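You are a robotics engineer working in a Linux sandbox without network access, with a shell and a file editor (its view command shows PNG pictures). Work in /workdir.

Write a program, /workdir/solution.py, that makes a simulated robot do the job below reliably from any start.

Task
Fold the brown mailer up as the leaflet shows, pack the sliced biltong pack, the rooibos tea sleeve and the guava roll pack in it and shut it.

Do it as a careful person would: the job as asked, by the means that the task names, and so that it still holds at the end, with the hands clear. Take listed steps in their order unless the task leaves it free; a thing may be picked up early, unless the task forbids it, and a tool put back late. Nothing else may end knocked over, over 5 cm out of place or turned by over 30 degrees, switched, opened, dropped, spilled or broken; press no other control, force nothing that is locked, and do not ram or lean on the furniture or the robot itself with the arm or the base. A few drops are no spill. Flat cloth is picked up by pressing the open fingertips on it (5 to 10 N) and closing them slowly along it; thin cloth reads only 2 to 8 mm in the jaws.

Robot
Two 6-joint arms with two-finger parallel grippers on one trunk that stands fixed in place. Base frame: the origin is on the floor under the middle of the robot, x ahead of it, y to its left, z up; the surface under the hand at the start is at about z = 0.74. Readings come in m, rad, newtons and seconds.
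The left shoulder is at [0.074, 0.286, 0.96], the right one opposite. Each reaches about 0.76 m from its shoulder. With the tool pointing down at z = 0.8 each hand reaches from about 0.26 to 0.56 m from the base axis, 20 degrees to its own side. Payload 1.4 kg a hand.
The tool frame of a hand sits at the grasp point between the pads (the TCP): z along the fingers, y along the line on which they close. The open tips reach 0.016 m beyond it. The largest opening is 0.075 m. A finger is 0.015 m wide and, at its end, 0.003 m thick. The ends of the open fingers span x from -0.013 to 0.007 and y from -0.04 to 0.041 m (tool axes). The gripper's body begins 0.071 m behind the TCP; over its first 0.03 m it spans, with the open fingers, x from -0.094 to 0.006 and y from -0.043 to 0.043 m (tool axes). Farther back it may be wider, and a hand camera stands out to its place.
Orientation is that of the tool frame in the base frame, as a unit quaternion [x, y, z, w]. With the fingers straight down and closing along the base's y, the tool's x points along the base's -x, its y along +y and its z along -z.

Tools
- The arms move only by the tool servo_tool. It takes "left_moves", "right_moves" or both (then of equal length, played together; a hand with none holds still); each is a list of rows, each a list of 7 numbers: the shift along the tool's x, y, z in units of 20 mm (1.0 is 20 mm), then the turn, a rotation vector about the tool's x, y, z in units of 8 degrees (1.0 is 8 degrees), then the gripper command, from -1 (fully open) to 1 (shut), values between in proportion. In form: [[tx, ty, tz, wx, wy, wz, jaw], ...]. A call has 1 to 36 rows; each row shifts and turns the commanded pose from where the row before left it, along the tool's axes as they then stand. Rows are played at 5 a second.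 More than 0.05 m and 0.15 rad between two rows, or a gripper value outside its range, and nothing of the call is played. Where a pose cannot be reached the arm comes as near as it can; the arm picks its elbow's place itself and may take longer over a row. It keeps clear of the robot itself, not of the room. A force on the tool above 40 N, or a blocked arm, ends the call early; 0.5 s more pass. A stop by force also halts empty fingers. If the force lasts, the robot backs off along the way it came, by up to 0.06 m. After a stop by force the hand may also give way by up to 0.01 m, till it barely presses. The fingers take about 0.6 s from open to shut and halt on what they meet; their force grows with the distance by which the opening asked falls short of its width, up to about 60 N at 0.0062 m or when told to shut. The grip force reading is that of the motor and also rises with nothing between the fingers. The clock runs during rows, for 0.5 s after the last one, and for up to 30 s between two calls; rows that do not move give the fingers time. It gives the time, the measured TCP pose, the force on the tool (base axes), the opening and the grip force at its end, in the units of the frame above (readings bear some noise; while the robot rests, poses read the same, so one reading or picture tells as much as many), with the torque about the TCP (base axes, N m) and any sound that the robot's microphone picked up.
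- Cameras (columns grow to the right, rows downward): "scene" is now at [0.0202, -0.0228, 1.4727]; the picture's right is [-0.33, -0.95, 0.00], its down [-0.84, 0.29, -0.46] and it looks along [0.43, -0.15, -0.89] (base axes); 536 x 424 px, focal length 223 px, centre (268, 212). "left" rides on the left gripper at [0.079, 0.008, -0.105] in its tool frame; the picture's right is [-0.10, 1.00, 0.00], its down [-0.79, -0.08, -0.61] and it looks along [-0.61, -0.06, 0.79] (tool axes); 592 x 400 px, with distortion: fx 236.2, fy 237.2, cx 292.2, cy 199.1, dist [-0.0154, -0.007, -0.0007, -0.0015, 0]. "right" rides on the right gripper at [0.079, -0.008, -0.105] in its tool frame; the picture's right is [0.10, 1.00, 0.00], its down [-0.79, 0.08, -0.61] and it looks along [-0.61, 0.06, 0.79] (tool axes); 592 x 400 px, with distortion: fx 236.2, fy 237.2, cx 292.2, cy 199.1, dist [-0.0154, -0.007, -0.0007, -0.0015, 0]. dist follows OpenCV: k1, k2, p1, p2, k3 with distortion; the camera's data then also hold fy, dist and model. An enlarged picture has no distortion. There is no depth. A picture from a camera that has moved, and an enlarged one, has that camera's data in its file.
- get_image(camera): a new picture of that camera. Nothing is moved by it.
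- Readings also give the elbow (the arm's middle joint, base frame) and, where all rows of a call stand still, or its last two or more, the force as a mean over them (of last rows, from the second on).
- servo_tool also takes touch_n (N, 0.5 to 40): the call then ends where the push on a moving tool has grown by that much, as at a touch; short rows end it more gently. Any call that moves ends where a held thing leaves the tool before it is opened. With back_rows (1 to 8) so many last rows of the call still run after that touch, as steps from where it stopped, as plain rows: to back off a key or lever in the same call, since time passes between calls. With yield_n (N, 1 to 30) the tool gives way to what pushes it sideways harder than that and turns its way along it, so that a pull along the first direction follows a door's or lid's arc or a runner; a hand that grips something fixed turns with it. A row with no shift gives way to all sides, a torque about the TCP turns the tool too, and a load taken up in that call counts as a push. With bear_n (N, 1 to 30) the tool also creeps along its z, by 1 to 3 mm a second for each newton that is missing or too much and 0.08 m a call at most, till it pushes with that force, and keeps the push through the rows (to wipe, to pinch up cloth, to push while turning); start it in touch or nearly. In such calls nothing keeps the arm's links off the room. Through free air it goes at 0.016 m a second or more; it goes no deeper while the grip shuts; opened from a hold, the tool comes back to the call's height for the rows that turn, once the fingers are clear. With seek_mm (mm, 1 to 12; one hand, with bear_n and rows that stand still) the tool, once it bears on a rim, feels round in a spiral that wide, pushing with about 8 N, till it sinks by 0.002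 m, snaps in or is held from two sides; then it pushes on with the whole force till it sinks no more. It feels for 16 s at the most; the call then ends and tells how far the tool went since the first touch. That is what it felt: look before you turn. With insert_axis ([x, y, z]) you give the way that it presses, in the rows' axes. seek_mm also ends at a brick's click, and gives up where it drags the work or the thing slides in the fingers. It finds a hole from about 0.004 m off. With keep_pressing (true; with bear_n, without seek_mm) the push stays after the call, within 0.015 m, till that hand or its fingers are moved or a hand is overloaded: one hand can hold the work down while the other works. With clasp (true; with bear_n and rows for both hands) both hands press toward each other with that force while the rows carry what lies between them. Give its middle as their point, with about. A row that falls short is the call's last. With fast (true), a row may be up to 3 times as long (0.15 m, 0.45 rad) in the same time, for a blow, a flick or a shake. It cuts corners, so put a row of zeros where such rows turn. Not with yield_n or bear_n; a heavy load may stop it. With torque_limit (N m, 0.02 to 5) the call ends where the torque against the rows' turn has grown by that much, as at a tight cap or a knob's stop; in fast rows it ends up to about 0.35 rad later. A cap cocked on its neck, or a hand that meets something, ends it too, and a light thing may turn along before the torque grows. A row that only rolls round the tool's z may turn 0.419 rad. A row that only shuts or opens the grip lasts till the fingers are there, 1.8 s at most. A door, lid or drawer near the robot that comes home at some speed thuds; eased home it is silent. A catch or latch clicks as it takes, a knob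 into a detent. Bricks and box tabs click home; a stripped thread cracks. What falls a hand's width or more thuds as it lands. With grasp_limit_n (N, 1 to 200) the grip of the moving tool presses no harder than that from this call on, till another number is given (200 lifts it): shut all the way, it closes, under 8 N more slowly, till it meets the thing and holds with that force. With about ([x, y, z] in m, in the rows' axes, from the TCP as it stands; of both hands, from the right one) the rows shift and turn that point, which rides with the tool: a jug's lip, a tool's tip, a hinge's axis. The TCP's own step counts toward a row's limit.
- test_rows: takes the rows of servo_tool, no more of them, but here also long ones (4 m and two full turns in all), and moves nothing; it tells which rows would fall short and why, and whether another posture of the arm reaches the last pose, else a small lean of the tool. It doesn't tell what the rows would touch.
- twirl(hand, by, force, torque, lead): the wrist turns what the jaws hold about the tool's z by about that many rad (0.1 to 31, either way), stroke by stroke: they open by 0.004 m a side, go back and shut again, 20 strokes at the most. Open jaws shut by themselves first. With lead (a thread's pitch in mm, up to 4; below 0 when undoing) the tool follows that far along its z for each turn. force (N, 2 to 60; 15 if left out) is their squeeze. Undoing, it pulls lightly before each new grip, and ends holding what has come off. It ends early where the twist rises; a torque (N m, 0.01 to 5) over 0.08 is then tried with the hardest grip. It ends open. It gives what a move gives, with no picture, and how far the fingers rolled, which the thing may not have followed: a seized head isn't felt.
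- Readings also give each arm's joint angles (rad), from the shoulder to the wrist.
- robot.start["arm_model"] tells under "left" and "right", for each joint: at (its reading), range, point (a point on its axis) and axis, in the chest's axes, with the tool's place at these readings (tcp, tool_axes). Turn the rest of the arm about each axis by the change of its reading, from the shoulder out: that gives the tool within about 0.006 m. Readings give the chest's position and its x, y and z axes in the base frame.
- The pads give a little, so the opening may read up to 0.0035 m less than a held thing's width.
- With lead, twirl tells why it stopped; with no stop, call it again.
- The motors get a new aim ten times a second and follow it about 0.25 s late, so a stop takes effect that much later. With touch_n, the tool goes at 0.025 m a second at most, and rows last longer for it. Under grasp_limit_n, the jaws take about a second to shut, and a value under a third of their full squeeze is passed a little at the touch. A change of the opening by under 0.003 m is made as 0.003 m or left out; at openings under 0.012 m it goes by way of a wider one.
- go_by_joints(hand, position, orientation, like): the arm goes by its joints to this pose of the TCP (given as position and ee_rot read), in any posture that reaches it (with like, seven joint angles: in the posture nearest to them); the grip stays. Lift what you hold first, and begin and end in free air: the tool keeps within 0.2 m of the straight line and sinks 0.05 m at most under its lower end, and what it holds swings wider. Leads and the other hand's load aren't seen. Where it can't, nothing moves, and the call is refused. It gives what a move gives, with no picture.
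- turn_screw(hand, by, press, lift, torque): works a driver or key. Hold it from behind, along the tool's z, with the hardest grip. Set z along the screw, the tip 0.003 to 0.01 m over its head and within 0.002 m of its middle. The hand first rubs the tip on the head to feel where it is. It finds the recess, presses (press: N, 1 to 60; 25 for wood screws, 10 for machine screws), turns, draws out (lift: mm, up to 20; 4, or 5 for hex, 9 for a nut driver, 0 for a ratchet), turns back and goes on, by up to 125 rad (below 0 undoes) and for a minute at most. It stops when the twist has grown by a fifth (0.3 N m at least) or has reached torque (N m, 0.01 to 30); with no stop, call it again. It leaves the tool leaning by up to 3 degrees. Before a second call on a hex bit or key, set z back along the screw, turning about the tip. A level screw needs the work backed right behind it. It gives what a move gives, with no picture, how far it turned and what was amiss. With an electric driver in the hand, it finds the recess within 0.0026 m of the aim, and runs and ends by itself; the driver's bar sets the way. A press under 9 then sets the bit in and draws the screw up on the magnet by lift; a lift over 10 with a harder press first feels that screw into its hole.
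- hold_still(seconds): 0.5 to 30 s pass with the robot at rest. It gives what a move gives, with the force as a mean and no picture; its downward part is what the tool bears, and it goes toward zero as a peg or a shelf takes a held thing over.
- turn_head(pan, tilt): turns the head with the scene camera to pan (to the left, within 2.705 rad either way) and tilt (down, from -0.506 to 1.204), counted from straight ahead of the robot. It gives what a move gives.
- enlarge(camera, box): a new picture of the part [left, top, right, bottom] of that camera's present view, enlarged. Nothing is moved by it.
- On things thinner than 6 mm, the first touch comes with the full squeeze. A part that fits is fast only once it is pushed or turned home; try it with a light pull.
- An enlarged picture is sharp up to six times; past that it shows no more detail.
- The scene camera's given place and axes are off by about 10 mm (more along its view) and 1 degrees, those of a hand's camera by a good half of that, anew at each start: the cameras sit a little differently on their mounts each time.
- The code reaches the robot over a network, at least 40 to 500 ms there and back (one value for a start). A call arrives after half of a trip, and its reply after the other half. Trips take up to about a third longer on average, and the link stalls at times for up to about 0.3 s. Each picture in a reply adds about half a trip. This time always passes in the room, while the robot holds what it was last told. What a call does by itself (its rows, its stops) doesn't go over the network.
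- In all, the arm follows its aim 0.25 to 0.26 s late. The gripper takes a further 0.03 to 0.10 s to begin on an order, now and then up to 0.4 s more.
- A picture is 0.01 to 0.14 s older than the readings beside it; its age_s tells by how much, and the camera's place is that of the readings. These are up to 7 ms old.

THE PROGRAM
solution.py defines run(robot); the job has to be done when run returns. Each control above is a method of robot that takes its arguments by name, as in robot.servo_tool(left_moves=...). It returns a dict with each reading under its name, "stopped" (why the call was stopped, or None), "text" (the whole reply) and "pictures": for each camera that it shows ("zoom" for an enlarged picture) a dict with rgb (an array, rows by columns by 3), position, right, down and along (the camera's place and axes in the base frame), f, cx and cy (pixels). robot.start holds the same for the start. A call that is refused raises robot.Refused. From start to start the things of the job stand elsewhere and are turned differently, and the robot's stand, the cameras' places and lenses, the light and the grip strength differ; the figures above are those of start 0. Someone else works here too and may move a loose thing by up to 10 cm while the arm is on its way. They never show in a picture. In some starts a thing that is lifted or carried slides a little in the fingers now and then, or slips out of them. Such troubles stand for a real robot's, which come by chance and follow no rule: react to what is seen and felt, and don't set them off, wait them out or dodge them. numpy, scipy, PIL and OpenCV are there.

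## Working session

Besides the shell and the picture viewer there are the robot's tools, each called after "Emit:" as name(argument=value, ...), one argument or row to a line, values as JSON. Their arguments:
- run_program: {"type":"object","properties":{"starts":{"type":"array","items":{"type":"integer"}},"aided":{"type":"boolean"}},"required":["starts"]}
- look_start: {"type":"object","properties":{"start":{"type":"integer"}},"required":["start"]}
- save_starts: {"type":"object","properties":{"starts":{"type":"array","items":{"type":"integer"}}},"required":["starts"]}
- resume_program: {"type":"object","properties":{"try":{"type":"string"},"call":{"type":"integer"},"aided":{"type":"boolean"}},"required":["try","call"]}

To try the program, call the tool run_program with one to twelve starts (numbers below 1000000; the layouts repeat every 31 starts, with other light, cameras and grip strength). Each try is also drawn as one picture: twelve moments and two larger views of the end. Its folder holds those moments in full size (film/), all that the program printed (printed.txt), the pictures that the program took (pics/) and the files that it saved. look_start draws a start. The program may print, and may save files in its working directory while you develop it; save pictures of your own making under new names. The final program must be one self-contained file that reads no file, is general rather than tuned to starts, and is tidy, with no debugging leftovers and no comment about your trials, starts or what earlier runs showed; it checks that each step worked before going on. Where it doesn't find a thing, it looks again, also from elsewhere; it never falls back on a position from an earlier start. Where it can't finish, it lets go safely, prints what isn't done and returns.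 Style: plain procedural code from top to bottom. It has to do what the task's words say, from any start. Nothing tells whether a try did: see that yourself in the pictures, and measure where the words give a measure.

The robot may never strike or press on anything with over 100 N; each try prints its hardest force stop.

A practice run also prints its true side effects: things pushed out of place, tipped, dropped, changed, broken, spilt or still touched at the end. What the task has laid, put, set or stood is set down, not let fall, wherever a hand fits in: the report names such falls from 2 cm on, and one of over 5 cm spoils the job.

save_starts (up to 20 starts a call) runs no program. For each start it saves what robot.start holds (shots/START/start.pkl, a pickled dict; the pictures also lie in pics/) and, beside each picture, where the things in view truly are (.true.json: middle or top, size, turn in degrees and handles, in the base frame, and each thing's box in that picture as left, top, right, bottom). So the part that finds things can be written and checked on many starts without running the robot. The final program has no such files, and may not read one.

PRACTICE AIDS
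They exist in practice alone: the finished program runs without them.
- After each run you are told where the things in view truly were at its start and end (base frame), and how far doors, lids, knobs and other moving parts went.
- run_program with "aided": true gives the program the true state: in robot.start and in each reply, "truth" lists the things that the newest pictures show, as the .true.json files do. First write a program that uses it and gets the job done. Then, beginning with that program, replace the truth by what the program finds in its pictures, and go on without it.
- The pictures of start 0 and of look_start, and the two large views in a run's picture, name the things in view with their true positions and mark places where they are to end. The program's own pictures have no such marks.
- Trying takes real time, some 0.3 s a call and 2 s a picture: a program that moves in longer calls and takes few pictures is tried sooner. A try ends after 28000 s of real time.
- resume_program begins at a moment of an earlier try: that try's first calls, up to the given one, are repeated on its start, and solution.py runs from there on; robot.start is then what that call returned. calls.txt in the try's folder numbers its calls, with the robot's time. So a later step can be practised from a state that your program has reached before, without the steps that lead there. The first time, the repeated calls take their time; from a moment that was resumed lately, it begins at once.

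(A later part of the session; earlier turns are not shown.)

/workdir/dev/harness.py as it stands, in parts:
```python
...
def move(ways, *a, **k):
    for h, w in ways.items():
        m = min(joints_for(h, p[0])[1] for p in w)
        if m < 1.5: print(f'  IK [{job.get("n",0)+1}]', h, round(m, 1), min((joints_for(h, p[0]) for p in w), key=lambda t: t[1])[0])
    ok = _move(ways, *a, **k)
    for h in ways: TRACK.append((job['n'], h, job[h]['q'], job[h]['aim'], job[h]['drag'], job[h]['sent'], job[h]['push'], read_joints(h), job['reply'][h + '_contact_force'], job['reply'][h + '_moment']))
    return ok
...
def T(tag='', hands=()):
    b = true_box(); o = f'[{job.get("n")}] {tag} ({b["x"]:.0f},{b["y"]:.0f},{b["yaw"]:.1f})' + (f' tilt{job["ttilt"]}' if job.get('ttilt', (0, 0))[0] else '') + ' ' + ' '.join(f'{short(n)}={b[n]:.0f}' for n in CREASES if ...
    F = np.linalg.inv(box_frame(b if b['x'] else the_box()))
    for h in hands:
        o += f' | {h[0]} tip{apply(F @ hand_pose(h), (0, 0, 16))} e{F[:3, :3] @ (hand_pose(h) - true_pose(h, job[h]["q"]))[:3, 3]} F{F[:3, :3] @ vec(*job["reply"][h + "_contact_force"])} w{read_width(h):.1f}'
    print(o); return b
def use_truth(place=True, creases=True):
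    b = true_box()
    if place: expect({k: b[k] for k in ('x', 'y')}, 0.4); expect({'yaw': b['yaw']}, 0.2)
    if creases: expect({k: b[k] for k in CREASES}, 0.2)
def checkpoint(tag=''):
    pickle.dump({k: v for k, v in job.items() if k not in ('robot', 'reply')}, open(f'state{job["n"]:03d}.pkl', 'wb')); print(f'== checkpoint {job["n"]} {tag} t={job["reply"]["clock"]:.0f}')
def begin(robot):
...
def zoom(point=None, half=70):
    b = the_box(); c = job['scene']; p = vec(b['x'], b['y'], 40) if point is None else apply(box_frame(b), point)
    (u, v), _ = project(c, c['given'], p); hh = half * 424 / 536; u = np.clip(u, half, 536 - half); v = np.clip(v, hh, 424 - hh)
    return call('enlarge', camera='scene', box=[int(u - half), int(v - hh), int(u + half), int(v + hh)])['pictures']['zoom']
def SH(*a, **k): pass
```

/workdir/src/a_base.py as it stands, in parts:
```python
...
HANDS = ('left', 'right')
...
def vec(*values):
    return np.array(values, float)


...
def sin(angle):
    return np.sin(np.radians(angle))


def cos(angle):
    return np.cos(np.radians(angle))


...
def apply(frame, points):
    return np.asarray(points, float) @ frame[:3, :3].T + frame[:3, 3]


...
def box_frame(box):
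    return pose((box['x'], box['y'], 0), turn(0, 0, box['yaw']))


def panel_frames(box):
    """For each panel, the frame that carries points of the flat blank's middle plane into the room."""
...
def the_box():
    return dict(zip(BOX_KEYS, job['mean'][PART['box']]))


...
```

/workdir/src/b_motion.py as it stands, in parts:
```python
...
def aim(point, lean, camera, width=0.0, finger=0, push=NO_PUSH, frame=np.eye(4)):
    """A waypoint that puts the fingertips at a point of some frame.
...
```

```bash
cd /workdir; cat src/a_base.py src/b_motion.py
```

```text
"""Fold the brown mailer, pack three things into it and shut it.

Lengths are in mm and angles in degrees.  The room's frame is the robot's base
frame with z = 0 on the table.  The box's frame lies under the middle of its
floor: X to its right, Y toward its lid, Z up.
"""
import cv2
import numpy as np
from scipy.spatial import cKDTree
from scipy.spatial.transform import Rotation

HANDS = ('left', 'right')
SIDE = {'left': -1, 'right': 1}
OTHER = {'left': 'right', 'right': 'left'}
TABLE_HEIGHT = 740.0
job = {}


class GiveUp(Exception):
    """A step could not be done."""


# ---------------------------------------------------------------- geometry

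def vec(*values):
    return np.array(values, float)


def unit(v):
    return np.asarray(v, float) / np.linalg.norm(v)


def sin(angle):
    return np.sin(np.radians(angle))


def cos(angle):
    return np.cos(np.radians(angle))


def wrap(angle, period=360.0):
    return (angle + period / 2) % period - period / 2


def turn(x, y, z):
    """Rotation matrix of a rotation vector."""
    return cv2.Rodrigues(np.radians(vec(x, y, z)))[0]


def turn_of(matrix):
    """Rotation vector of a rotation matrix."""
    return Rotation.from_matrix(matrix).as_rotvec(degrees=True)


def pose(point=(0, 0, 0), axes=np.eye(3)):
    result = np.eye(4)
    result[:3, :3], result[:3, 3] = axes, point
    return result


def apply(frame, points):
    return np.asarray(points, float) @ frame[:3, :3].T + frame[:3, 3]


def nudged(frame, change):
    """A frame shifted and turned about its own origin, both in the room's axes."""
    return pose(frame[:3, 3] + change[:3], turn(*change[3:]) @ frame[:3, :3])


def change_of(old, new):
    return np.r_[new[:3, 3] - old[:3, 3], turn_of(new[:3, :3] @ old[:3, :3].T)]


def room_point(point):
    """A point of the base frame, in metres, as a point of the room's frame."""
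    return vec(*point) * 1000 - vec(0, 0, TABLE_HEIGHT)


# ---------------------------------------------------------------- the arms

FLIP = np.diag([-1.0, 1.0, -1.0])
WRIST_TO_TCP = vec(44, 0, 166.3)
UPPER_ARM, FOREARM, FOREARM_BEND, WRIST = 264.0, 252.24, 13.761, 74.0
JOINT_LOW = vec(-147, -87, 2, -87.9, -87.9, -117.9)
JOINT_HIGH = vec(147, 117, 175, 87.9, 87.9, 117.9)


def shoulder(hand):
    return vec(60, -300 * SIDE[hand], 220)


def forward(hand, q):
    """Pose of the TCP at these joint angles."""
    forearm = q[1] + q[2] - 90
    wrist = forearm + q[3]
    out = 20 + UPPER_ARM * sin(q[1]) + FOREARM * cos(forearm - FOREARM_BEND) + WRIST * cos(wrist)
    up = UPPER_ARM * cos(q[1]) - FOREARM * sin(forearm - FOREARM_BEND) - WRIST * sin(wrist)
    swing = turn(0, 0, q[0])
    axes = swing @ turn(0, wrist - 90, 0) @ turn(q[4], 0, 0) @ turn(0, 0, q[5]) @ FLIP
    return pose(shoulder(hand) + swing @ vec(out, 0, up) + axes @ WRIST_TO_TCP, axes)


def inverse(hand, frame):
    """Joint angles for a pose of the TCP, and the room left to the nearest limit."""
    centre = apply(frame, -WRIST_TO_TCP) - shoulder(hand)
    swing = np.degrees(np.arctan2(centre[1], centre[0]))
    m = turn(0, 0, -swing) @ frame[:3, :3] @ FLIP
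    wrist = np.degrees(np.arctan2(m[0, 2], m[2, 2])) + 90
    out = np.hypot(*centre[:2]) - 20 - WRIST * cos(wrist)
    up = centre[2] + WRIST * sin(wrist)
    slack = UPPER_ARM + FOREARM - 4 - np.hypot(out, up)
    span = np.clip(np.hypot(out, up), 30, UPPER_ARM + FOREARM - 4)
    upper = np.degrees(np.arctan2(out, up) - np.arccos(
        (span ** 2 + UPPER_ARM ** 2 - FOREARM ** 2) / (2 * span * UPPER_ARM)))
    bend = np.degrees(np.arccos((span ** 2 - UPPER_ARM ** 2 - FOREARM ** 2) / (2 * UPPER_ARM * FOREARM)))
    forearm = upper + bend - 90 + FOREARM_BEND
    q = vec(swing, upper, forearm - upper + 90, wrap(wrist - forearm),
            np.degrees(np.arcsin(np.clip(-m[1, 2], -1, 1))), np.degrees(np.arctan2(m[1, 0], m[1, 1])))
    return q, min((q - JOINT_LOW).min(), (JOINT_HIGH - q).min(), slack / 2)


def jacobian(hand, q):
    """Shift (mm) and turn (degrees) of the TCP for one degree of each joint."""
    here = forward(hand, q)
    return np.array([change_of(here, forward(hand, q + 0.01 * e)) * 100 for e in np.eye(6)]).T


# ---------------------------------------------------------------- the blank

THICK = 2.8


def mirrored(half):
    return half + [(-x, y) for x, y in half[::-1]]


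def blank_panels():
    """Each panel's parent, a point of its crease, the crease's axis and its outline on the flat blank."""
    panels = {
        'floor': (None, None, None, mirrored([(103.2, -61.5), (103.2, 61.5)])),
        'front': ('floor', (0, -61.5), (-1, 0), mirrored(
            [(0, -122.5), (5, -123.5), (9.5, -128), (11, -133), (100.4, -133), (100.4, -61.5)])),
        'back': ('floor', (0, 61.5), (1, 0), mirrored([(100.4, 61.5), (100.4, 134.4)])),
        'lid': ('back', (0, 134.4), (1, 0), mirrored([(92, 134.4), (92, 253.7)])),
        'flap': ('lid', (0, 253.7), (1, 0), mirrored(
            [(87, 253.7), (87, 300), (85.5, 308), (81, 314.5), (74.5, 319), (67, 320.4)]))}
    ear = [(100, 65), (154, 65), (157, 68), (157, 116.5), (132.5, 129.5), (100, 132)]
    for hand, s in SIDE.items():
        for name, parent, crease, outline in (
                ('outer', 'floor', 103.2, [(103.2, -62.7), (176.3, -62.7), (176.3, 62.7), (103.2, 62.7)]),
                ('top', hand + ' outer', 176.3, [(176.3, -58.5), (183.2, -58.5), (183.2, 58.5), (176.3, 58.5)]),
                ('inner', hand + ' top', 183.2, [(183.2, -58.5), (253.6, -55.5), (253.6, 55.5), (183.2, 58.5)]),
                ('front ear', 'front', 100, [(x, -y) for x, y in ear]),
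                ('back ear', 'back', 100, ear),
                ('wing', 'lid', 92, [(92, 137.5), (103, 139.5), (117, 145.5), (131, 155.5), (144, 169.5),
                                     (155.6, 187.5), (155.6, 224), (92, 246)])):
            panels[f'{hand} {name}'] = (parent, (s * crease, 0), (0, -s), [(s * x, y) for x, y in outline])
    return panels


PANELS = blank_panels()
CREASES = list(PANELS)[1:]
BOX_KEYS = ['x', 'y', 'yaw'] + CREASES
SLOTS = [[(s * 94.3, t * 19.5), (s * 99, t * 19.5), (s * 99, t * 45), (s * 94.3, t * 45)]
         for s in (-1, 1) for t in (-1, 1)]


def box_frame(box):
    return pose((box['x'], box['y'], 0), turn(0, 0, box['yaw']))


def panel_frames(box):
    """For each panel, the frame that carries points of the flat blank's middle plane into the room."""
    frames = {'floor': box_frame(box) @ pose((0, 0, THICK / 2))}
    for name in CREASES:
        parent, point, axis, _ = PANELS[name]
        point, axes = vec(*point, 0), turn(*vec(*axis, 0) * box[name])
        frames[name] = frames[parent] @ pose(point - axes @ point, axes)
    return frames


# ---------------------------------------------------------------- what is believed
# One Kalman filter holds the arms' and cameras' errors, the box's place and its creases' angles.
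# An arm has six joint offsets, a shift, its camera's shift and turn, and a gain for sag.

PART = {'left': slice(0, 16), 'right': slice(16, 32), 'scene': slice(32, 38), 'box': slice(38, 57)}
MIDDLE_POSTURE = vec(0, 35, 105, 30, 0, 0)


def first_belief():
    arm = [2.5] * 6 + [12] * 3 + [5] * 3 + [0.6] * 3 + [0.4]
    job['mean'] = np.zeros(57)
    job['mean'][[15, 31]] = -0.6
    job['spread'] = np.diag(vec(*arm, *arm, 8, 8, 12, 1, 1, 1, 300, 300, 180, *[0.05] * 16) ** 2)


def the_box():
    return dict(zip(BOX_KEYS, job['mean'][PART['box']]))


def expect(changes, doubt):
    """Set what is believed of the box after it was handled, and how doubtful that is."""
    for key, value in changes.items():
        i = PART['box'].start + BOX_KEYS.index(key)
        job['mean'][i] = value
        job['spread'][i, :] = job['spread'][:, i] = 0
        job['spread'][i, i] = doubt ** 2


def may_have_slid(shift, angle):
    i = PART['box'].start
    job['spread'][i:i + 3, i:i + 3] += np.diag(vec(shift, shift, angle) ** 2)


def arm_errors(hand, mean=None):
    """An arm's joint offsets, joint gains and shift."""
    errors = (job['mean'] if mean is None else mean)[PART[hand]]
    middle = MIDDLE_POSTURE + vec(40 * SIDE[hand], 0, 0, 0, 0, 0)
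    gains = vec(1, 1, 1, 1, 1, 0) * np.radians(errors[15])
    shift = errors[6:9] + (forward(hand, middle) - forward(hand, middle + errors[:6]))[:3, 3]
    return errors[:6] - gains * middle, 1 + gains, shift


def true_pose(hand, q, mean=None):
    """Where the TCP truly is when the joints read q."""
    offsets, gains, shift = arm_errors(hand, mean)
    return pose(shift) @ forward(hand, q * gains + offsets)


def joints_for(hand, frame):
    """The joint readings at which the TCP truly has this pose, and the room left to the nearest limit."""
    offsets, gains, shift = arm_errors(hand)
    q, room = inverse(hand, pose(-shift) @ frame)
    q = (q - offsets) / gains
    return q, min(room, (q - JOINT_LOW).min(), (JOINT_HIGH - q).min())


# ---------------------------------------------------------------- moving

STIFFNESS = vec(80, 80, 80, 20, 10, 10)
FRICTION = vec(0.15, 0.65, 0.45, 0.35, 0.35, 0.3)
NO_PUSH = vec(0, 0, 0)


def call(name, **arguments):
    reply = getattr(job['robot'], name)(**arguments)
    if 'left_position' in reply:
        job['reply'] = reply
    return reply


def read_pose(hand):
    reply = job['reply']
    return pose(room_point(reply[hand + '_position']), Rotation.from_quat(reply[hand + '_ee_rot']).as_matrix())


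def read_joints(hand):
    return inverse(hand, read_pose(hand))[0]


def read_width(hand):
    return job['reply'][hand + '_width'] * 1000


def hand_pose(hand):
    return true_pose(hand, read_joints(hand))


def take_over(hand):
    """Go on from where the arm now is."""
    q = read_joints(hand)
    width = job[hand]['width'] if hand in job else read_width(hand)
    job[hand] = {'sent': read_pose(hand), 'q': q, 'aim': q, 'drag': np.zeros(6), 'width': width, 'push': NO_PUSH}


def stretches(hand, way, by_joints):
    """The stretches of a way, each as (start, end) with a pose or joint angles, an opening and a push."""
    arm = job[hand]
    places = [(arm['q'] if by_joints else true_pose(hand, arm['q']), arm['width'], arm['push'])]
    for frame, width, push in way:
        places.append((joints_for(hand, frame)[0] if by_joints else frame, width, push))
    return list(zip(places, places[1:]))


def between(hand, start, end, part):
    """Joint readings, opening and push part way along a stretch."""
    if start[0].ndim == 1:
        q = start[0] + (end[0] - start[0]) * part
    else:
        q = joints_for(hand, nudged(start[0], change_of(start[0], end[0]) * part))[0]
    q = np.clip(q, JOINT_LOW + 1, JOINT_HIGH - 1)
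    return q, start[1] + (end[1] - start[1]) * part, start[2] + (end[2] - start[2]) * part


def rows_needed(hand, start, end, speed):
    frames = [forward(hand, between(hand, start, end, part)[0]) for part in (0, 0.25, 0.5, 0.75, 1)]
    changes = np.array([change_of(a, b) for a, b in zip(frames, frames[1:])])
    length = max(np.linalg.norm(changes[:, :3], axis=1).sum() + 2 * np.linalg.norm(end[2] - start[2]),
                 2.5 * np.linalg.norm(changes[:, 3:], axis=1).sum())
    return max(1, int(np.ceil(length * 5 / speed)))


def command_for(hand, q, width, push):
    """The pose to send so that the soft, sticky joints come to q and push with that force."""
    arm = job[hand]
    aim = q.copy()
    if push.any():
        aim += np.degrees(np.degrees(jacobian(hand, q)[:3].T @ push / 1000) / STIFFNESS)
    drag = np.clip(arm['drag'] + (aim - arm['aim']) / 0.1, -1, 1)
    arm.update(q=q, aim=aim, drag=drag, width=width, push=push)
    return forward(hand, np.clip(aim + FRICTION * drag, JOINT_LOW, JOINT_HIGH)), width


def move(ways, speed=100, by_joints=False, **options):
    """Take each hand through its list of (pose, opening, push), all hands in step, at about speed mm/s."""
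    count = max(map(len, ways.values()))
    parts = {hand: stretches(hand, way + way[-1:] * (count - len(way)), by_joints) for hand, way in ways.items()}
    steps = []
    for i in range(count):
        n = max(rows_needed(hand, *parts[hand][i], speed) for hand in ways)
        steps += [{hand: command_for(hand, *between(hand, *parts[hand][i], (k + 1) / n)) for hand in ways}
                  for k in range(n)]
    fast = speed > 110
    rows = {hand: [] for hand in ways}
    for step in steps:
        changes = {hand: change_of(job[hand]['sent'], step[hand][0]) for hand in ways}
        size = max(max(np.linalg.norm(c[:3]) / 48, np.linalg.norm(c[3:]) / 8.3) for c in changes.values())
        n = max(1, int(np.ceil(size / (3 if fast else 1))))
        for hand, change in changes.items():
            for _ in range(n):
                back = job[hand]['sent'][:3, :3].T
                jaw = np.clip(1 - 2 * step[hand][1] / 75, -1, 1)
                rows[hand].append(np.r_[back @ change[:3] / n / 20, back @ change[3:] / n / 8, jaw].tolist())
                job[hand]['sent'] = nudged(job[hand]['sent'], change / n)
    if fast:
        options['fast'] = True
    for first in range(0, len(rows[hand]), 36):
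        reply = call('servo_tool', **{h + '_moves': rows[h][first:first + 36] for h in ways}, **options)
        if reply['stopped']:
            for hand in ways:
                take_over(hand)
            return False
    return True


def aim(point, lean, camera, width=0.0, finger=0, push=NO_PUSH, frame=np.eye(4)):
    """A waypoint that puts the fingertips at a point of some frame.

    The fingers lean from straight down by the vector lean (degrees, toward x and y), and the camera's side
    of the hand faces the bearing camera.  With finger 1 or -1, the point is for that finger's pad.
    """
    axes = turn(lean[1], -lean[0], 0) @ turn(0, 0, camera + 180) @ FLIP
    tool = pose(point, axes) @ pose((0, -finger * width / 2, -16))
    return frame @ tool, float(width), frame[:3, :3] @ vec(*push)
```

```bash
cd /workdir; cat src/c_vision.py src/d_setup.py
```

```text
# ---------------------------------------------------------------- seeing

def camera_axes(picture):
    u, _, v = np.linalg.svd(np.c_[picture['right'], picture['down'], picture['along']])
    return u @ v


def mount(hand):
    """The pose that a hand's camera is said to have in the tool's frame."""
    s = -SIDE[hand]
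    axes = camera_axes({'right': (-0.099 * s, 0.995, 0.0), 'down': (-0.785, -0.078 * s, -0.614),
                        'along': (-0.611, -0.061 * s, 0.789)})
    return pose((79, 8 * s, -105), axes)


def camera_pose(view, mean):
    if view['source'] == 'scene':
        return nudged(view['given'], mean[PART['scene']])
    hand = view['source']
    return true_pose(hand, view['q'], mean) @ nudged(mount(hand), mean[PART[hand]][9:15])


def make_view(source, picture):
    """A picture without distortion, with its colour maps and what is needed to place its camera."""
    rgb = np.ascontiguousarray(picture['rgb'])
    lens = np.array([[picture['f'], 0, picture['cx'] - 0.5],
                     [0, picture.get('fy', picture['f']), picture['cy'] - 0.5], [0, 0, 1]])
    if 'dist' in picture:
        rgb = cv2.undistort(rgb, lens, np.array(picture['dist'], float))
    smooth = cv2.GaussianBlur(rgb.astype(np.float32), (0, 0), 0.8)
    log = np.log(smooth + 6)
    view = {'source': source, 'rgb': rgb, 'lens': lens, 'light': smooth.mean(2),
            'warm': log[..., 0] - log[..., 2], 'green': 2 * log[..., 1] - log[..., 0] - log[..., 2],
            'red over blue': smooth[..., 0] - smooth[..., 2],
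            'given': pose(room_point(picture['position']), camera_axes(picture))}
    if source != 'scene':
        view['q'] = read_joints(source)
    view['edges'] = card_edges(view)
    return view


def photo(source):
    return make_view(source, call('get_image', camera=source)['pictures'][source])


def project(view, camera, points):
    local = (points - camera[:3, 3]) @ camera[:3, :3] @ view['lens'].T
    return local[..., :2] / np.maximum(local[..., 2:], 1), local[..., 2]


def sample(image, pixels):
    pixels = pixels.astype(np.float32)
    return cv2.remap(image, pixels[:, :1], pixels[:, 1:], cv2.INTER_LINEAR, borderMode=cv2.BORDER_REPLICATE)[:, 0]


def card_edges(view):
    """Pixels where brown card borders on the blue table, and the outward normal at each."""
    warm, green, light = view['warm'], view['green'], view['light']
    du, dv = (cv2.Sobel(view['red over blue'], cv2.CV_32F, *order) / 8 for order in ((1, 0), (0, 1)))
    slope = np.hypot(du, dv)
    v, u = (index[:32000] + 3 for index in np.nonzero(((slope > 3) & (warm > -0.25))[3:-3, 3:-3]))
    if not len(u):
        return np.zeros((0, 2)), np.zeros((0, 2))
    pixels = np.c_[u, v].astype(float)
    normals = -np.c_[du[v, u], dv[v, u]] / slope[v, u][:, None]
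    before, here, after = sample(slope, pixels - normals), slope[v, u], sample(slope, pixels + normals)
    keep = (here >= before) & (here > after)
    pixels += normals * np.clip((before - after) / (2 * np.minimum(before - 2 * here + after, -1e-3)),
                                -0.5, 0.5)[:, None]
    for distance in (2.5, 4.5):
        inside = pixels - distance * normals
        keep &= (sample(warm, inside) > 0.12) & (sample(green, inside) > -0.04) & (sample(light, inside) > 30)
    keep &= np.min([sample(warm, pixels + distance * normals) for distance in (2, 3.5, 5, 7)], 0) < -0.12
    return pixels[keep], normals[keep]


def rim_of(outlines, step=2.5):
    """Points along closed outlines, and the direction at each."""
    points, directions = [], []
    for outline in outlines:
        for a, b in zip(outline, outline[1:] + outline[:1]):
            a, b = vec(*a, 0), vec(*b, 0)
            n = int(round(np.linalg.norm(b - a) / step))
            points += [a + (b - a) * (k + 0.5) / n for k in range(n)]
            directions += [unit(b - a) for _ in range(n)]
    return np.array(points), np.array(directions)


RIMS = {name: rim_of([panel[3]] + (SLOTS if name == 'floor' else [])) for name, panel in PANELS.items()}


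def paint(mask, view, camera, corners, value):
    """Fill the picture of a flat shape, cut off where it passes behind the camera."""
    depths = (corners - camera[:3, 3]) @ camera[:3, 2] - 10
    kept = []
    for a, b, near, far in zip(corners, np.roll(corners, -1, 0), depths, np.roll(depths, -1)):
        if near > 0:
            kept.append(a)
        if near * far < 0:
            kept.append(a + (b - a) * near / (near - far))
    if len(kept) > 2:
        pixels = project(view, camera, np.array(kept))[0]
        cv2.fillPoly(mask, [np.round(pixels * 16).astype(np.int32)], value, shift=4)


def silhouette(view, camera, box):
    """Points of the box's outline in a view: their panels, places, pixels and outward normals."""
    mask = np.zeros(view['light'].shape, np.uint8)
    panels, points, ahead = [], [], []
    for index, (name, frame) in enumerate(panel_frames(box).items()):
        face = THICK / 2 * np.sign((camera[:3, 3] - frame[:3, 3]) @ frame[:3, 2])
        for outline, value in [(PANELS[name][3], 1)] + [(slot, 0) for slot in SLOTS if name == 'floor']:
            paint(mask, view, camera, apply(frame, [(x, y, face) for x, y in outline]), value)
        rim, directions = RIMS[name]
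        panels.append(np.full(len(rim), index))
        points.append(apply(frame, rim + (0, 0, face)))
        ahead.append(apply(frame, rim + directions + (0, 0, face)))
    panels, points = np.concatenate(panels), np.vstack(points)
    pixels, depths = project(view, camera, points)
    along = project(view, camera, np.vstack(ahead))[0] - pixels
    normals = np.c_[along[:, 1], -along[:, 0]] / (np.linalg.norm(along, axis=1)[:, None] + 1e-9)
    one, other = (sample(mask.astype(np.float32), pixels + s * 1.8 * normals) for s in (1, -1))
    normals[one > other] *= -1
    keep = (abs(one - other) > 0.5) & (depths > 20) & (pixels > -40).all(1) & (pixels < vec(*mask.shape[::-1]) + 40).all(1)
    return panels[keep], points[keep], pixels[keep], normals[keep]


def carried_by():
    """Which creases each panel turns with."""
    table = np.zeros((len(PANELS), len(CREASES)))
    for row, name in enumerate(PANELS):
        while name != 'floor':
            table[row, CREASES.index(name)] = 1
            name = PANELS[name][0]
    return table


CARRIED_BY = carried_by()


def pixel_slopes(view, camera, box, panels, points, normals):
    """How far outline points move along their normals for a unit change of the camera and of the box."""
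    here = project(view, camera, points)[0]
    pull = np.array([((project(view, camera, points + 0.01 * e)[0] - here) * normals).sum(1) * 100
                     for e in np.eye(3)]).T
    frames = panel_frames(box)
    columns = [-pull, -np.radians(np.cross(points - camera[:3, 3], pull)), pull[:, :2],
               np.radians(np.cross(points - frames['floor'][:3, 3], pull))[:, 2]]
    for index, name in enumerate(CREASES):
        _, point, axis, _ = PANELS[name]
        lever = np.cross(points - apply(frames[name], (*point, 0)), pull)
        columns.append(np.radians(lever @ frames[name][:3, :3] @ vec(*axis, 0)) * CARRIED_BY[panels, index])
    return np.column_stack(columns)


def changed(camera, box, change):
    return nudged(camera, change[:6]), {key: box[key] + value for key, value in zip(BOX_KEYS, change[6:])}


def match_outline(view, camera, box, spread, change, scale):
    """Refine a change of camera and box till the box's outline lies on the picture's edges."""
    edges, edge_normals = view['edges']
    prior = np.linalg.inv(spread)
    weight, hits = prior, 0
    for scale in np.maximum(scale * 0.72 ** np.arange(int(np.log(scale) / 0.33) + 4), 1):
        state = changed(camera, box, change)
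        panels, points, pixels, normals = silhouette(view, *state)
        if min(len(pixels), len(edges)) < 10:
            break
        distances, nearest = cKDTree(np.c_[pixels, normals * (2 * scale + 4)]).query(
            np.c_[edges, edge_normals * (2 * scale + 4)])
        close = distances < 3 * scale + 4
        nearest = nearest[close]
        misses = ((pixels[nearest] - edges[close]) * normals[nearest]).sum(1)
        slopes = pixel_slopes(view, *state, panels[nearest], points[nearest], normals[nearest])
        trust = 1 / (1 + (misses / scale) ** 2) ** 2 / (3 * scale) ** 2
        weight = slopes.T @ (slopes * trust[:, None]) + prior
        change = change - np.linalg.solve(weight, slopes.T @ (trust * misses) + prior @ change)
        hits = int((abs(misses) < 1.5).sum())
    return change, np.linalg.inv(weight), hits


def best_guess(view, camera, box, spread):
    """Of many likely changes of camera and box, the one whose outline lies nearest to the picture's edges."""
    edges, edge_normals = view['edges']
    panels, points, pixels, normals = (part[::2] for part in silhouette(view, camera, box))
    if min(len(pixels), len(edges)) < 10:
        return np.zeros(len(spread)), 1
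    height, width = view['light'].shape
    nearness = np.empty((8, height + 2, width + 2), np.float32)
    for k in range(8):
        free = np.ones((height, width), np.uint8)
        u, v = np.round(edges[edge_normals @ vec(cos(45 * k), sin(45 * k)) > 0.8]).astype(int).T
        free[v, u] = 0
        nearness[k] = np.pad(np.exp(-cv2.distanceTransform(free, cv2.DIST_L2, 3) ** 2 / 72), 1)
    sectors = np.round(np.degrees(np.arctan2(normals[:, 1], normals[:, 0])) / 45).astype(int) % 8
    draws = np.random.default_rng(0).normal(size=(4000, len(spread))) * np.linspace(0, 1.5, 4000)[:, None] ** 0.3
    tries = draws @ np.linalg.cholesky(spread).T
    du, dv = (tries @ pixel_slopes(view, camera, box, panels, points, np.tile(e, (len(points), 1))).T
              for e in np.eye(2))
    u = np.clip(np.round(pixels[:, 0] + du), -1, width).astype(int) + 1
    v = np.clip(np.round(pixels[:, 1] + dv), -1, height).astype(int) + 1
    scores = nearness[sectors, v, u].sum(1)
    return tries[scores.argmax()], float(np.clip(np.median(np.hypot(du, dv)), 3, 12))


def observe(view, least=0.4):
    """Update the belief from a view of the box; tells whether the box's outline was found in it."""
    mean, spread = job['mean'], job['spread']
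    camera, box = camera_pose(view, mean), the_box()
    link = np.zeros((25, len(mean)))
    link[6:, PART['box']] = np.eye(19)
    for i in range(len(mean))[PART[view['source']]]:
        link[:6, i] = change_of(camera, camera_pose(view, mean + 0.01 * np.eye(len(mean))[i])) * 100
    jitter = 0.1 if view['source'] == 'scene' else 1.0
    doubt = link @ spread @ link.T + np.diag(np.r_[jitter * vec(0.8, 0.8, 0.8, 0.25, 0.25, 0.25), [0.01] * 19] ** 2)
    guess, scale = best_guess(view, camera, box, doubt)
    change, after, hits = max((match_outline(view, camera, box, doubt, start, scale) for start in (0 * guess, guess)),
                              key=lambda result: result[2] - result[0] @ np.linalg.solve(doubt, result[0]))
    view['fit'] = changed(camera, box, change) + (hits, change, np.sqrt(np.diag(doubt)))
    if hits < max(40, least * len(view['edges'][0])):
        return False
    gain = spread @ link.T @ np.linalg.inv(doubt)
    job['mean'] = mean + gain @ change
    job['spread'] = spread - gain @ (doubt - after) @ gain.T
    return True


# ---------------------------------------------------------------- getting ready

def own_side(hand, x, y, z, lean_x=0, lean_in=0, camera=180, width=0):
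    """A waypoint in the room, given as for the left hand and mirrored for the right one."""
    s = -SIDE[hand]
    return aim((x, s * y, z), (lean_x, -s * lean_in), s * camera, width)


def wake_up():
    """Send both arms to a known pose beside the work and turn the head to the table."""
    for hand in HANDS:
        frame = own_side(hand, 330, 330, 190)[0]
        call('go_by_joints', hand=hand, position=((frame[:3, 3] + (0, 0, TABLE_HEIGHT)) / 1000).tolist(),
             orientation=Rotation.from_matrix(frame[:3, :3]).as_quat().tolist(),
             like=job['reply'][hand + '_joint angles'])
        take_over(hand)
        q = inverse(hand, frame)[0]
        job[hand].update(sent=frame, q=q, aim=q)
    call('turn_head', pan=0.0, tilt=1.1)


def calibrate():
    """Look at the flat blank from many postures to learn where the hands truly are."""
    views = []
    for posture in ((330, 140, 120, 0, 0, 180), (400, 120, 90, 0, 25, 90), (450, 130, 100, 25, 15, 130),
                    (330, 100, 70, 0, 45, 180), (430, 150, 90, -10, 10, 60), (390, 110, 60, 35, 15, 170)):
        move({hand: [own_side(hand, *posture)] for hand in HANDS}, 250, by_joints=True)
        for hand in HANDS:
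            views.append(photo(hand))
            observe(views[-1])
    return views
```

```bash
cd /workdir; cat dev/harness.py dev/b.sh dev/log.sh dev/mont.py dev/env2.py dev/f1.py dev/e9.py dev/e10.py
```

```text
# ======== development harness
import builtins, pickle, os, sys
np.set_printoptions(precision=1, suppress=True, linewidth=220)
_log = open('log.txt', 'w')
def print(*a, **k): builtins.print(*a, file=_log, flush=True, **k)
_call, _observe, _move, _make_view = call, observe, move, make_view
TRACK = []
TN = {'front wall': 'front', 'back wall': 'back', 'lid': 'lid', 'tuck flap': 'flap'}
for _h in HANDS: TN.update({f'{_h} {a}': f'{_h} {b}' for a, b in (('outer wall', 'outer'), ('wall top', 'top'), ('inner wall', 'inner'), ('front ear',) * 2, ('back ear',) * 2, ('lid wing', 'wing'))})
def true_box(things=None):
    T = {t['name']: t for t in (things or job.get('truth', []))}; box = job.setdefault('tbox', {k: 0. for k in BOX_KEYS}); m = T.get('brown mailer')
    for n, k in TN.items():
        if 'brown mailer ' + n in T: box[k] = T['brown mailer ' + n]['now']
    if m:
        box.update(x=m['centre'][0] * 1000, y=m['centre'][1] * 1000, yaw=m['yaw']); job['ttilt'] = (m['tilt'], round(m['centre'][2] * 1000 - 741))
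        A = [(0, 0)]; B = [m['centre'][:2]]
        for n, k in TN.items():
            t = T.get('brown mailer ' + n)
            if t and 'pivot' in t and PANELS[k][0] == 'floor': A.append(PANELS[k][1]); B.append(t['pivot'][:2])
        if len(A) > 3:
            A = np.array(A) @ [1, 1j]; B = np.array(B) @ [1000, 1000j]; e = ((B - B.mean()) * (A - A.mean()).conj()).sum(); box['yaw'] = np.degrees(np.angle(e))
    return dict(box)
def call(name, **k):
    r = _call(name, **k); job['n'] = job.get('n', 0) + 1
    if 'truth' in r: job['truth'] = r['truth']; true_box()
    if name == 'servo_tool':
        extra = [l for l in r['text'].split('\n') if l and not l.startswith(('left_', 'right_', 'clock', 'chest', 'head')) and 'joints allow' not in l]
        if r['stopped'] or extra: print(f'  ![{job["n"]}]', r['stopped'], extra)
    return r
def move(ways, *a, **k):
    for h, w in ways.items():
        m = min(joints_for(h, p[0])[1] for p in w)
        if m < 1.5: print(f'  IK [{job.get("n",0)+1}]', h, round(m, 1), min((joints_for(h, p[0]) for p in w), key=lambda t: t[1])[0])
    ok = _move(ways, *a, **k)
    for h in ways: TRACK.append((job['n'], h, job[h]['q'], job[h]['aim'], job[h]['drag'], job[h]['sent'], job[h]['push'], read_joints(h), job['reply'][h + '_contact_force'], job['reply'][h + '_moment']))
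    return ok
def overlay(view, camera, box, scale=1):
    im = cv2.resize(view['rgb'], None, fx=scale, fy=scale, interpolation=cv2.INTER_CUBIC)
    for u, v in view['edges'][0]: cv2.circle(im, (int((u + .5) * scale), int((v + .5) * scale)), 0, (0, 255, 0), -1)
    for u, v in silhouette(view, camera, box)[2]: cv2.circle(im, (int((u + .5) * scale), int((v + .5) * scale)), 0 if scale < 1.5 else 1, (255, 0, 0), -1)
    return im
def observe(view, *a, **k):
    pickle.dump({'view': {n: view[n] for n in ('source', 'rgb', 'lens', 'given', 'q') if n in view}, 'mean': job['mean'], 'spread': job['spread'], 'tbox': dict(job.get('tbox', {}))}, open(f'obs{job["n"]:03d}.pkl', 'wb'))
    ok = _observe(view, *a, **k); c, b, hits, ch, sd = view['fit']
    print(f'  obs[{job["n"]}] {view["source"][0]} {"ok" if ok else "BAD"} {hits}/{len(view["edges"][0])} cam{ch[:6]} box{ch[6:9]}', ' '.join(f'{short(n)}={b[n]:.0f}' for n, s in zip(CREASES, sd[9:]) if s > 1.5))
    cv2.imwrite(f'obs{job["n"]:03d}.jpg', overlay(view, c, b)[..., ::-1])
    return ok
def short(n): return n if ' ' not in n else n[0].upper() + ''.join(w[0] for w in n.split()[1:])
def T(tag='', hands=()):
    b = true_box(); o = f'[{job.get("n")}] {tag} ({b["x"]:.0f},{b["y"]:.0f},{b["yaw"]:.1f})' + (f' tilt{job["ttilt"]}' if job.get('ttilt', (0, 0))[0] else '') + ' ' + ' '.join(f'{short(n)}={b[n]:.0f}' for n in CREASES if abs(b[n]) >= 1.5)
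    F = np.linalg.inv(box_frame(b if b['x'] else the_box()))
    for h in hands:
        o += f' | {h[0]} tip{apply(F @ hand_pose(h), (0, 0, 16))} e{F[:3, :3] @ (hand_pose(h) - true_pose(h, job[h]["q"]))[:3, 3]} F{F[:3, :3] @ vec(*job["reply"][h + "_contact_force"])} w{read_width(h):.1f}'
    print(o); return b
def use_truth(place=True, creases=True):
    b = true_box()
    if place: expect({k: b[k] for k in ('x', 'y')}, 0.4); expect({'yaw': b['yaw']}, 0.2)
    if creases: expect({k: b[k] for k in CREASES}, 0.2)
def checkpoint(tag=''):
    pickle.dump({k: v for k, v in job.items() if k not in ('robot', 'reply')}, open(f'state{job["n"]:03d}.pkl', 'wb')); print(f'== checkpoint {job["n"]} {tag} t={job["reply"]["clock"]:.0f}')
def begin(robot):
    job.clear(); job.update(robot=robot, reply=robot.start, n=0)
    if 'STATE' in globals():
        import base64; job.update(pickle.loads(base64.b64decode(STATE)))
        if 'left_position' not in robot.start: job['reply'] = robot.hold_still(seconds=0.5); job['n'] += 1
        return True
    job['truth'] = robot.start.get('truth', []); first_belief()
    for h in HANDS: take_over(h)
    return False
def zoom(point=None, half=70):
    b = the_box(); c = job['scene']; p = vec(b['x'], b['y'], 40) if point is None else apply(box_frame(b), point)
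    (u, v), _ = project(c, c['given'], p); hh = half * 424 / 536; u = np.clip(u, half, 536 - half); v = np.clip(v, hh, 424 - hh)
    return call('enlarge', camera='scene', box=[int(u - half), int(v - hh), int(u + half), int(v + hh)])['pictures']['zoom']
def SH(*a, **k): pass
#!/bin/bash
# b.sh [-s STATEFILE] files... : build solution.py from src + harness + files
cd /workdir; S=""
if [ "$1" = "-s" ]; then S="$2"; shift 2; fi
cat src/a_base.py src/b_motion.py src/c_vision.py $(ls src/[d-y]_*.py 2>/dev/null) dev/harness.py > solution.py
if [ -n "$S" ]; then echo "STATE='$(base64 -w0 $S)'" >> solution.py; fi
cat "$@" >> solution.py
python -m py_compile solution.py
#!/bin/sh
d=$(ls -d /workdir/runs/${1}* | tail -1); cat $(find $d -name log.txt | head -1)
import sys,glob
from PIL import Image, ImageDraw
# mont.py run cols scale idx...
run=sorted(glob.glob(f'/workdir/runs/{sys.argv[1]}*'))[-1]; cols=int(sys.argv[2]); sc=float(sys.argv[3])
fs=sorted(glob.glob(run+'/pics/*.png'))
if len(sys.argv)>4:
    sel=[]
    for a in sys.argv[4:]:
        if '-' in a:
            lo,hi=a.split('-'); sel+=[f for f in fs if int(lo)<=int(f.split('/')[-1].split('_')[0])<=int(hi)]
        else: sel+=[f for f in fs if int(f.split('/')[-1].split('_')[0])==int(a)]
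    fs=sel
ims=[Image.open(f).convert('RGB') for f in fs]
w=int(max(i.width for i in ims)*sc); h=int(max(i.height for i in ims)*sc)
M=Image.new('RGB',(w*cols,h*((len(ims)+cols-1)//cols)))
for k,(f,i) in enumerate(zip(fs,ims)):
    i=i.resize((int(i.width*sc),int(i.height*sc)),Image.LANCZOS); ImageDraw.Draw(i).text((3,3),f.split('/')[-1][:-4],fill=(255,255,0))
    M.paste(i,(k%cols*w,k//cols*h))
M.save('/workdir/pics/m.png'); print(M.size,len(ims))
import os,glob,json
_d=os.getcwd(); os.chdir('/tmp')
for _f in sorted(glob.glob('/workdir/src/[a-y]_*.py'))+['/workdir/dev/harness.py']: exec(compile(open(_f).read(),_f,'exec'))
os.chdir(_d); print=builtins.print
from PIL import Image
def load_view(d):
    v=d['view']; K=v['lens']; r=job.get('reply')
    pic={'rgb':v['rgb'],'f':K[0,0],'fy':K[1,1],'cx':K[0,2]+.5,'cy':K[1,2]+.5,'position':(0,0,0),'right':(1,0,0),'down':(0,1,0),'along':(0,0,1)}
    w=make_view('scene',pic); w.update(v); return w
def on_panel(name, x, y, off=0.0, **angles):
    """point of a panel (flat coordinates) in the box frame, off its inner face, and the inner normal"""
    b = dict(the_box(), x=0, y=0, yaw=0, **{k.replace('_', ' '): v for k, v in angles.items()}); F = panel_frames(b)[name]
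    return apply(F, (x, y, off)), F[:3, 2]
def front_test():
    B = box_frame(the_box()); X = 35
    def hold(z, f=0): return aim((-5, 42, z), (30, 0), 250, push=(0, 0, -f), frame=B)
    def edge(a, gap=0., f=0., down=0., up=0.):
        p, n = on_panel('front', X, -133 - gap, -1, front=a); t = vec(0, cos(a), -sin(a))
        return aim(p + (0, 0, up), (0, 4.5), 0, 65, 1, f * t + n * (0.02 * a + (0.7 if a else 0)) - vec(0, 0, down), B)
    move({'left': [hold(60)], 'right': [edge(0, 8, up=60)]}, 250, by_joints=True); T('above')
    move({'left': [hold(8), hold(3, 13)], 'right': [edge(0, 3, up=8), edge(0, 3, down=3)]}, 80); T('down', HANDS)
    move({'right': [edge(0, -8, 3, 3)]}, 30); T('in', ['right'])
    move({'right': [edge(0, -2, 4)]}, 30)
    for a in (10, 30, 45, 60): move({'right': [edge(a - 7, -2, 4), edge(a, -2, 4)]}, 40); T(f'lift {a}', ['right']); SH()
    move({'right': [edge(60, 0, 0), edge(60, 15), edge(35, 22)]}, 80); a0 = T('free')['front']
    if a0 < 10: return
    def press(a, f=1., back=0., up=0.):
        p, n = on_panel('front', X, -133, -1.4, front=a); b = max(a, 75)
        p = p - 16 * vec(0, -cos(b), sin(b)) + (3 + back) * vec(0, -sin(b), -cos(b)) + (0, 0, up)
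        return aim(p, (np.interp(a, [0, 90, 175], [-15, -20, -30]), np.interp(a, [30, 90, 130, 175], [15, 15, 10, 5])), 0, 0, 0, f * (n * a / 29 + vec(0, 1.5 * cos(min(a, 90)), 0)), B)
    move({'right': [press(a0, 0, 14, 20), press(a0, 0, 12), press(a0, 0)]}, 80); T('under', ['right']); SH()
    last = int(a0)
    for top in (90, 130, 155, 180):
        move({'right': [press(a) for a in np.linspace(last, top, 8)]}, 60); T(f'push {top}', ['right']); last = top; SH(); zoom((0, -40, 30), 50)
    move({'right': [press(180, f=2.2)]}, 60); T('hard', ['right'])
    move({'right': [press(a, f=max(0, (a - 90) / 90)) for a in range(175, 60, -15)] + [press(70, 0, 5, 40)]}, 100); T('released', ['right']); SH(); zoom((0, -40, 30), 50)
def run(robot):
    begin(robot); wake_up(); T('woke',HANDS); print(job['reply']['text'][-300:])
    job['scene']=photo('scene'); use_truth(); observe(make_view('scene',zoom((0,60,0),110)))
    calibrate()
    for h in HANDS: print(h,job['mean'][PART[h]],np.sqrt(np.diag(job['spread']))[PART[h]])
    checkpoint('calibrated')
    B=box_frame(the_box())
    move({h:[own_side(h,330,300,100)] for h in HANDS},250,by_joints=True); T('park',HANDS)
    for h in HANDS:
        s=SIDE[h]
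        for (x,y),lean,cam in (((60,0),(0,0),-90),((140,0),(-30,0),-90),((50,-100),(-20,20),0),((60,180),(-20,10),-60)):
            def at(z,push=0): return aim((s*x,y,z),(s*lean[0],lean[1]),cam if s>0 else 180-cam,push=(0,0,-push),frame=B)
            move({h:[at(50)]},250,by_joints=True); T('above',[h])
            move({h:[at(10)]},100); T(' near',[h])
            move({h:[at(3,4)]},60); T('  4N',[h])
            move({h:[at(3,10)]},60); T('  10N',[h])
            move({h:[at(3),at(50)]},100)
        move({h:[own_side(h,330,300,100)]},250,by_joints=True)
    pickle.dump(TRACK,open('track.pkl','wb'))
def run(robot):
    begin(robot); X = 45; first=True
    for ly,w,fin,f in ((4.5,65,1,4),(4.5,65,1,2),(8,35,1,3),(12,45,1,2),(9,0,1,3),(2,0,1,3),(-8,0,1,3),(-5,50,-1,3)):
        use_truth(); B = box_frame(the_box()); print('==',ly,w,fin,f)
        def hold(z, f=0): return aim((-15, 42, z), (30, 0), 250, push=(0, 0, -f), frame=B)
        def edge(a, gap=0., f=0., down=0., up=0.):
            if w==0 or fin<0: gap+=3
            p, n = on_panel('front', X, -133 - gap, -1, front=a); t = vec(0, cos(a), -sin(a))
            return aim(p + (0, 0, up), (0, ly), 0, w, fin, f * t - vec(0, 0, down), B)
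        def L():
            t=true_box(); p=apply(np.linalg.inv(box_frame(t))@hand_pose('right'),(0,-fin*w/2,16)); F=B[:3,:3].T@job['reply']['right_contact_force']
            return f"({p[1]:.1f},{p[2]:.1f}|{t['front']*1.25:.1f}|{F[1]:.0f},{F[2]:.0f}) "
        if first:
            move({'left': [hold(60)], 'right': [edge(0, 8, up=60)]}, 250, by_joints=True); move({'left': [hold(8), hold(3, 13)]}); first=False
        move({'right': [edge(0,3,up=15),edge(0, 3, up=5), edge(0, 3, down=3)]}, 60); o=L()
        move({'right': [edge(0, -8, 3, 3)]}, 30); o+=L()
        call('enlarge',camera='right',box=[200,130,380,250])
        for k in (edge(0,-2,f,3),edge(0,-2,f,1.5),edge(0,-2,f),edge(1.5,-2,f),edge(3,-2,f),edge(6,-2,f)): move({'right': [k]}, 15); o+=L()
        print(o)
        move({'right': [edge(4, 0, 0),edge(4, 12, 0),edge(0,10,up=15)]}, 80)
```

View /workdir/pics/leaf.png

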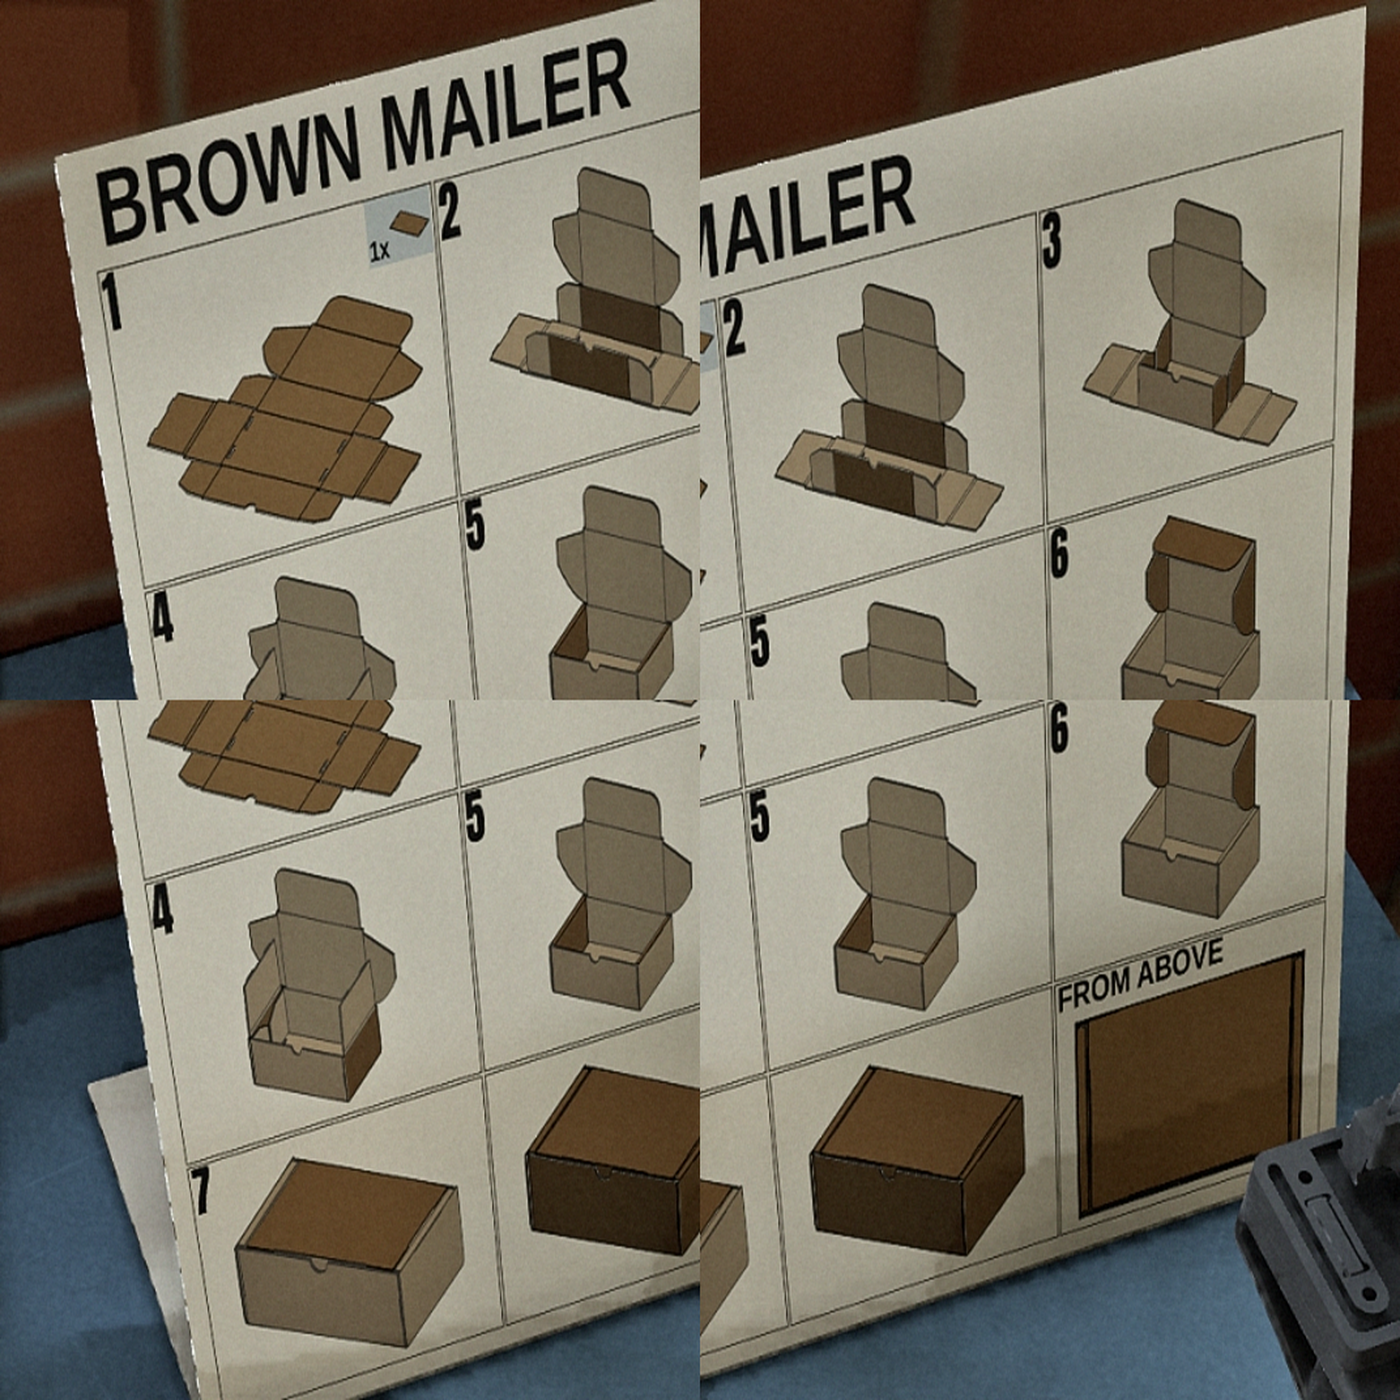

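View /workdir/start0/pics/000_scene.png

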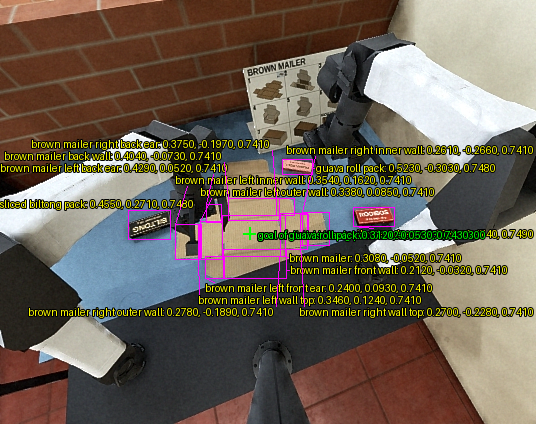

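```bash
cd /workdir; cat > dev/f1.py <<'E'
def on_panel(name, x, y, off=0.0, **angles):
    """point of a panel (flat coordinates) in the box frame, off its inner face, and the inner normal"""
    b = dict(the_box(), x=0, y=0, yaw=0, **{k.replace('_', ' '): v for k, v in angles.items()}); F = panel_frames(b)[name]
    return apply(F, (x, y, off)), F[:3, 2]
def front_test():
    B = box_frame(the_box()); X = 45
    def hold(z, f=0): return aim((-15, 42, z), (30, 0), 250, push=(0, 0, -f), frame=B)
    def edge(a, gap=0., f=0., down=0., up=0.):
        p, n = on_panel('front', X, -133 - gap, -1, front=a); t = vec(0, cos(a), -sin(a))
        return aim(p + (0, 0, up), (0, 4.5), 0, 65, 1, f * t + n * (0.02 * a) - vec(0, 0, down), B)
    move({'left': [hold(60)], 'right': [edge(0, 8, up=60)]}, 250, by_joints=True); T('above')
    move({'left': [hold(8), hold(3, 14)], 'right': [edge(0, 4, up=8), edge(0, 4, down=2.5)]}, 80); T('down', HANDS)
    move({'right': [edge(0, -4, 4, 2.5)]}, 30); T('in', ['right'])
    move({'right': [edge(0, -4, 4), edge(8, -4, 4)]}, 20); T('up', ['right'])
    for a in (30, 45, 60): move({'right': [edge(a - 7, -4, 4), edge(a, -4, 4)]}, 40); T(f'lift {a}', ['right']); SH()
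    move({'right': [edge(60, 0, 0), edge(60, 15), edge(35, 22)]}, 80); a0 = T('free')['front']
    if a0 < 10: return
    def press(a, f=1., back=0., up=0.):
        p, n = on_panel('front', X, -133, -1.4, front=a); b = max(a, 75)
        p = p - 16 * vec(0, -cos(b), sin(b)) + (3 + back) * vec(0, -sin(b), -cos(b)) + (0, 0, up)
        return aim(p, (np.interp(a, [0, 90, 175], [-15, -20, -30]), np.interp(a, [30, 90, 130, 175], [15, 15, 10, 5])), 0, 0, 0, f * (n * a / 29 + vec(0, 1.5 * cos(min(a, 90)), 0)), B)
    move({'right': [press(a0, 0, 14, 20), press(a0, 0, 12), press(a0, 0)]}, 80); T('under', ['right']); SH()
    last = int(a0)
    for top in (90, 130, 155, 180):
        move({'right': [press(a) for a in np.linspace(last, top, 8)]}, 60); T(f'push {top}', ['right']); last = top; SH(); zoom((0, -40, 30), 50)
    move({'right': [press(180, f=2.2)]}, 60); T('hard', ['right']); zoom((0, -40, 30), 50)
    move({'right': [press(a, f=max(0, (a - 90) / 90)) for a in range(175, 60, -15)] + [press(70, 0, 5, 40)]}, 100); T('released', ['right']); SH(); zoom((0, -40, 30), 50)
def run(robot):
    begin(robot); use_truth(); front_test(); checkpoint()
E
dev/b.sh -s runs/019_start29/state023.pkl dev/f1.py
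```

```text
(no output)
```

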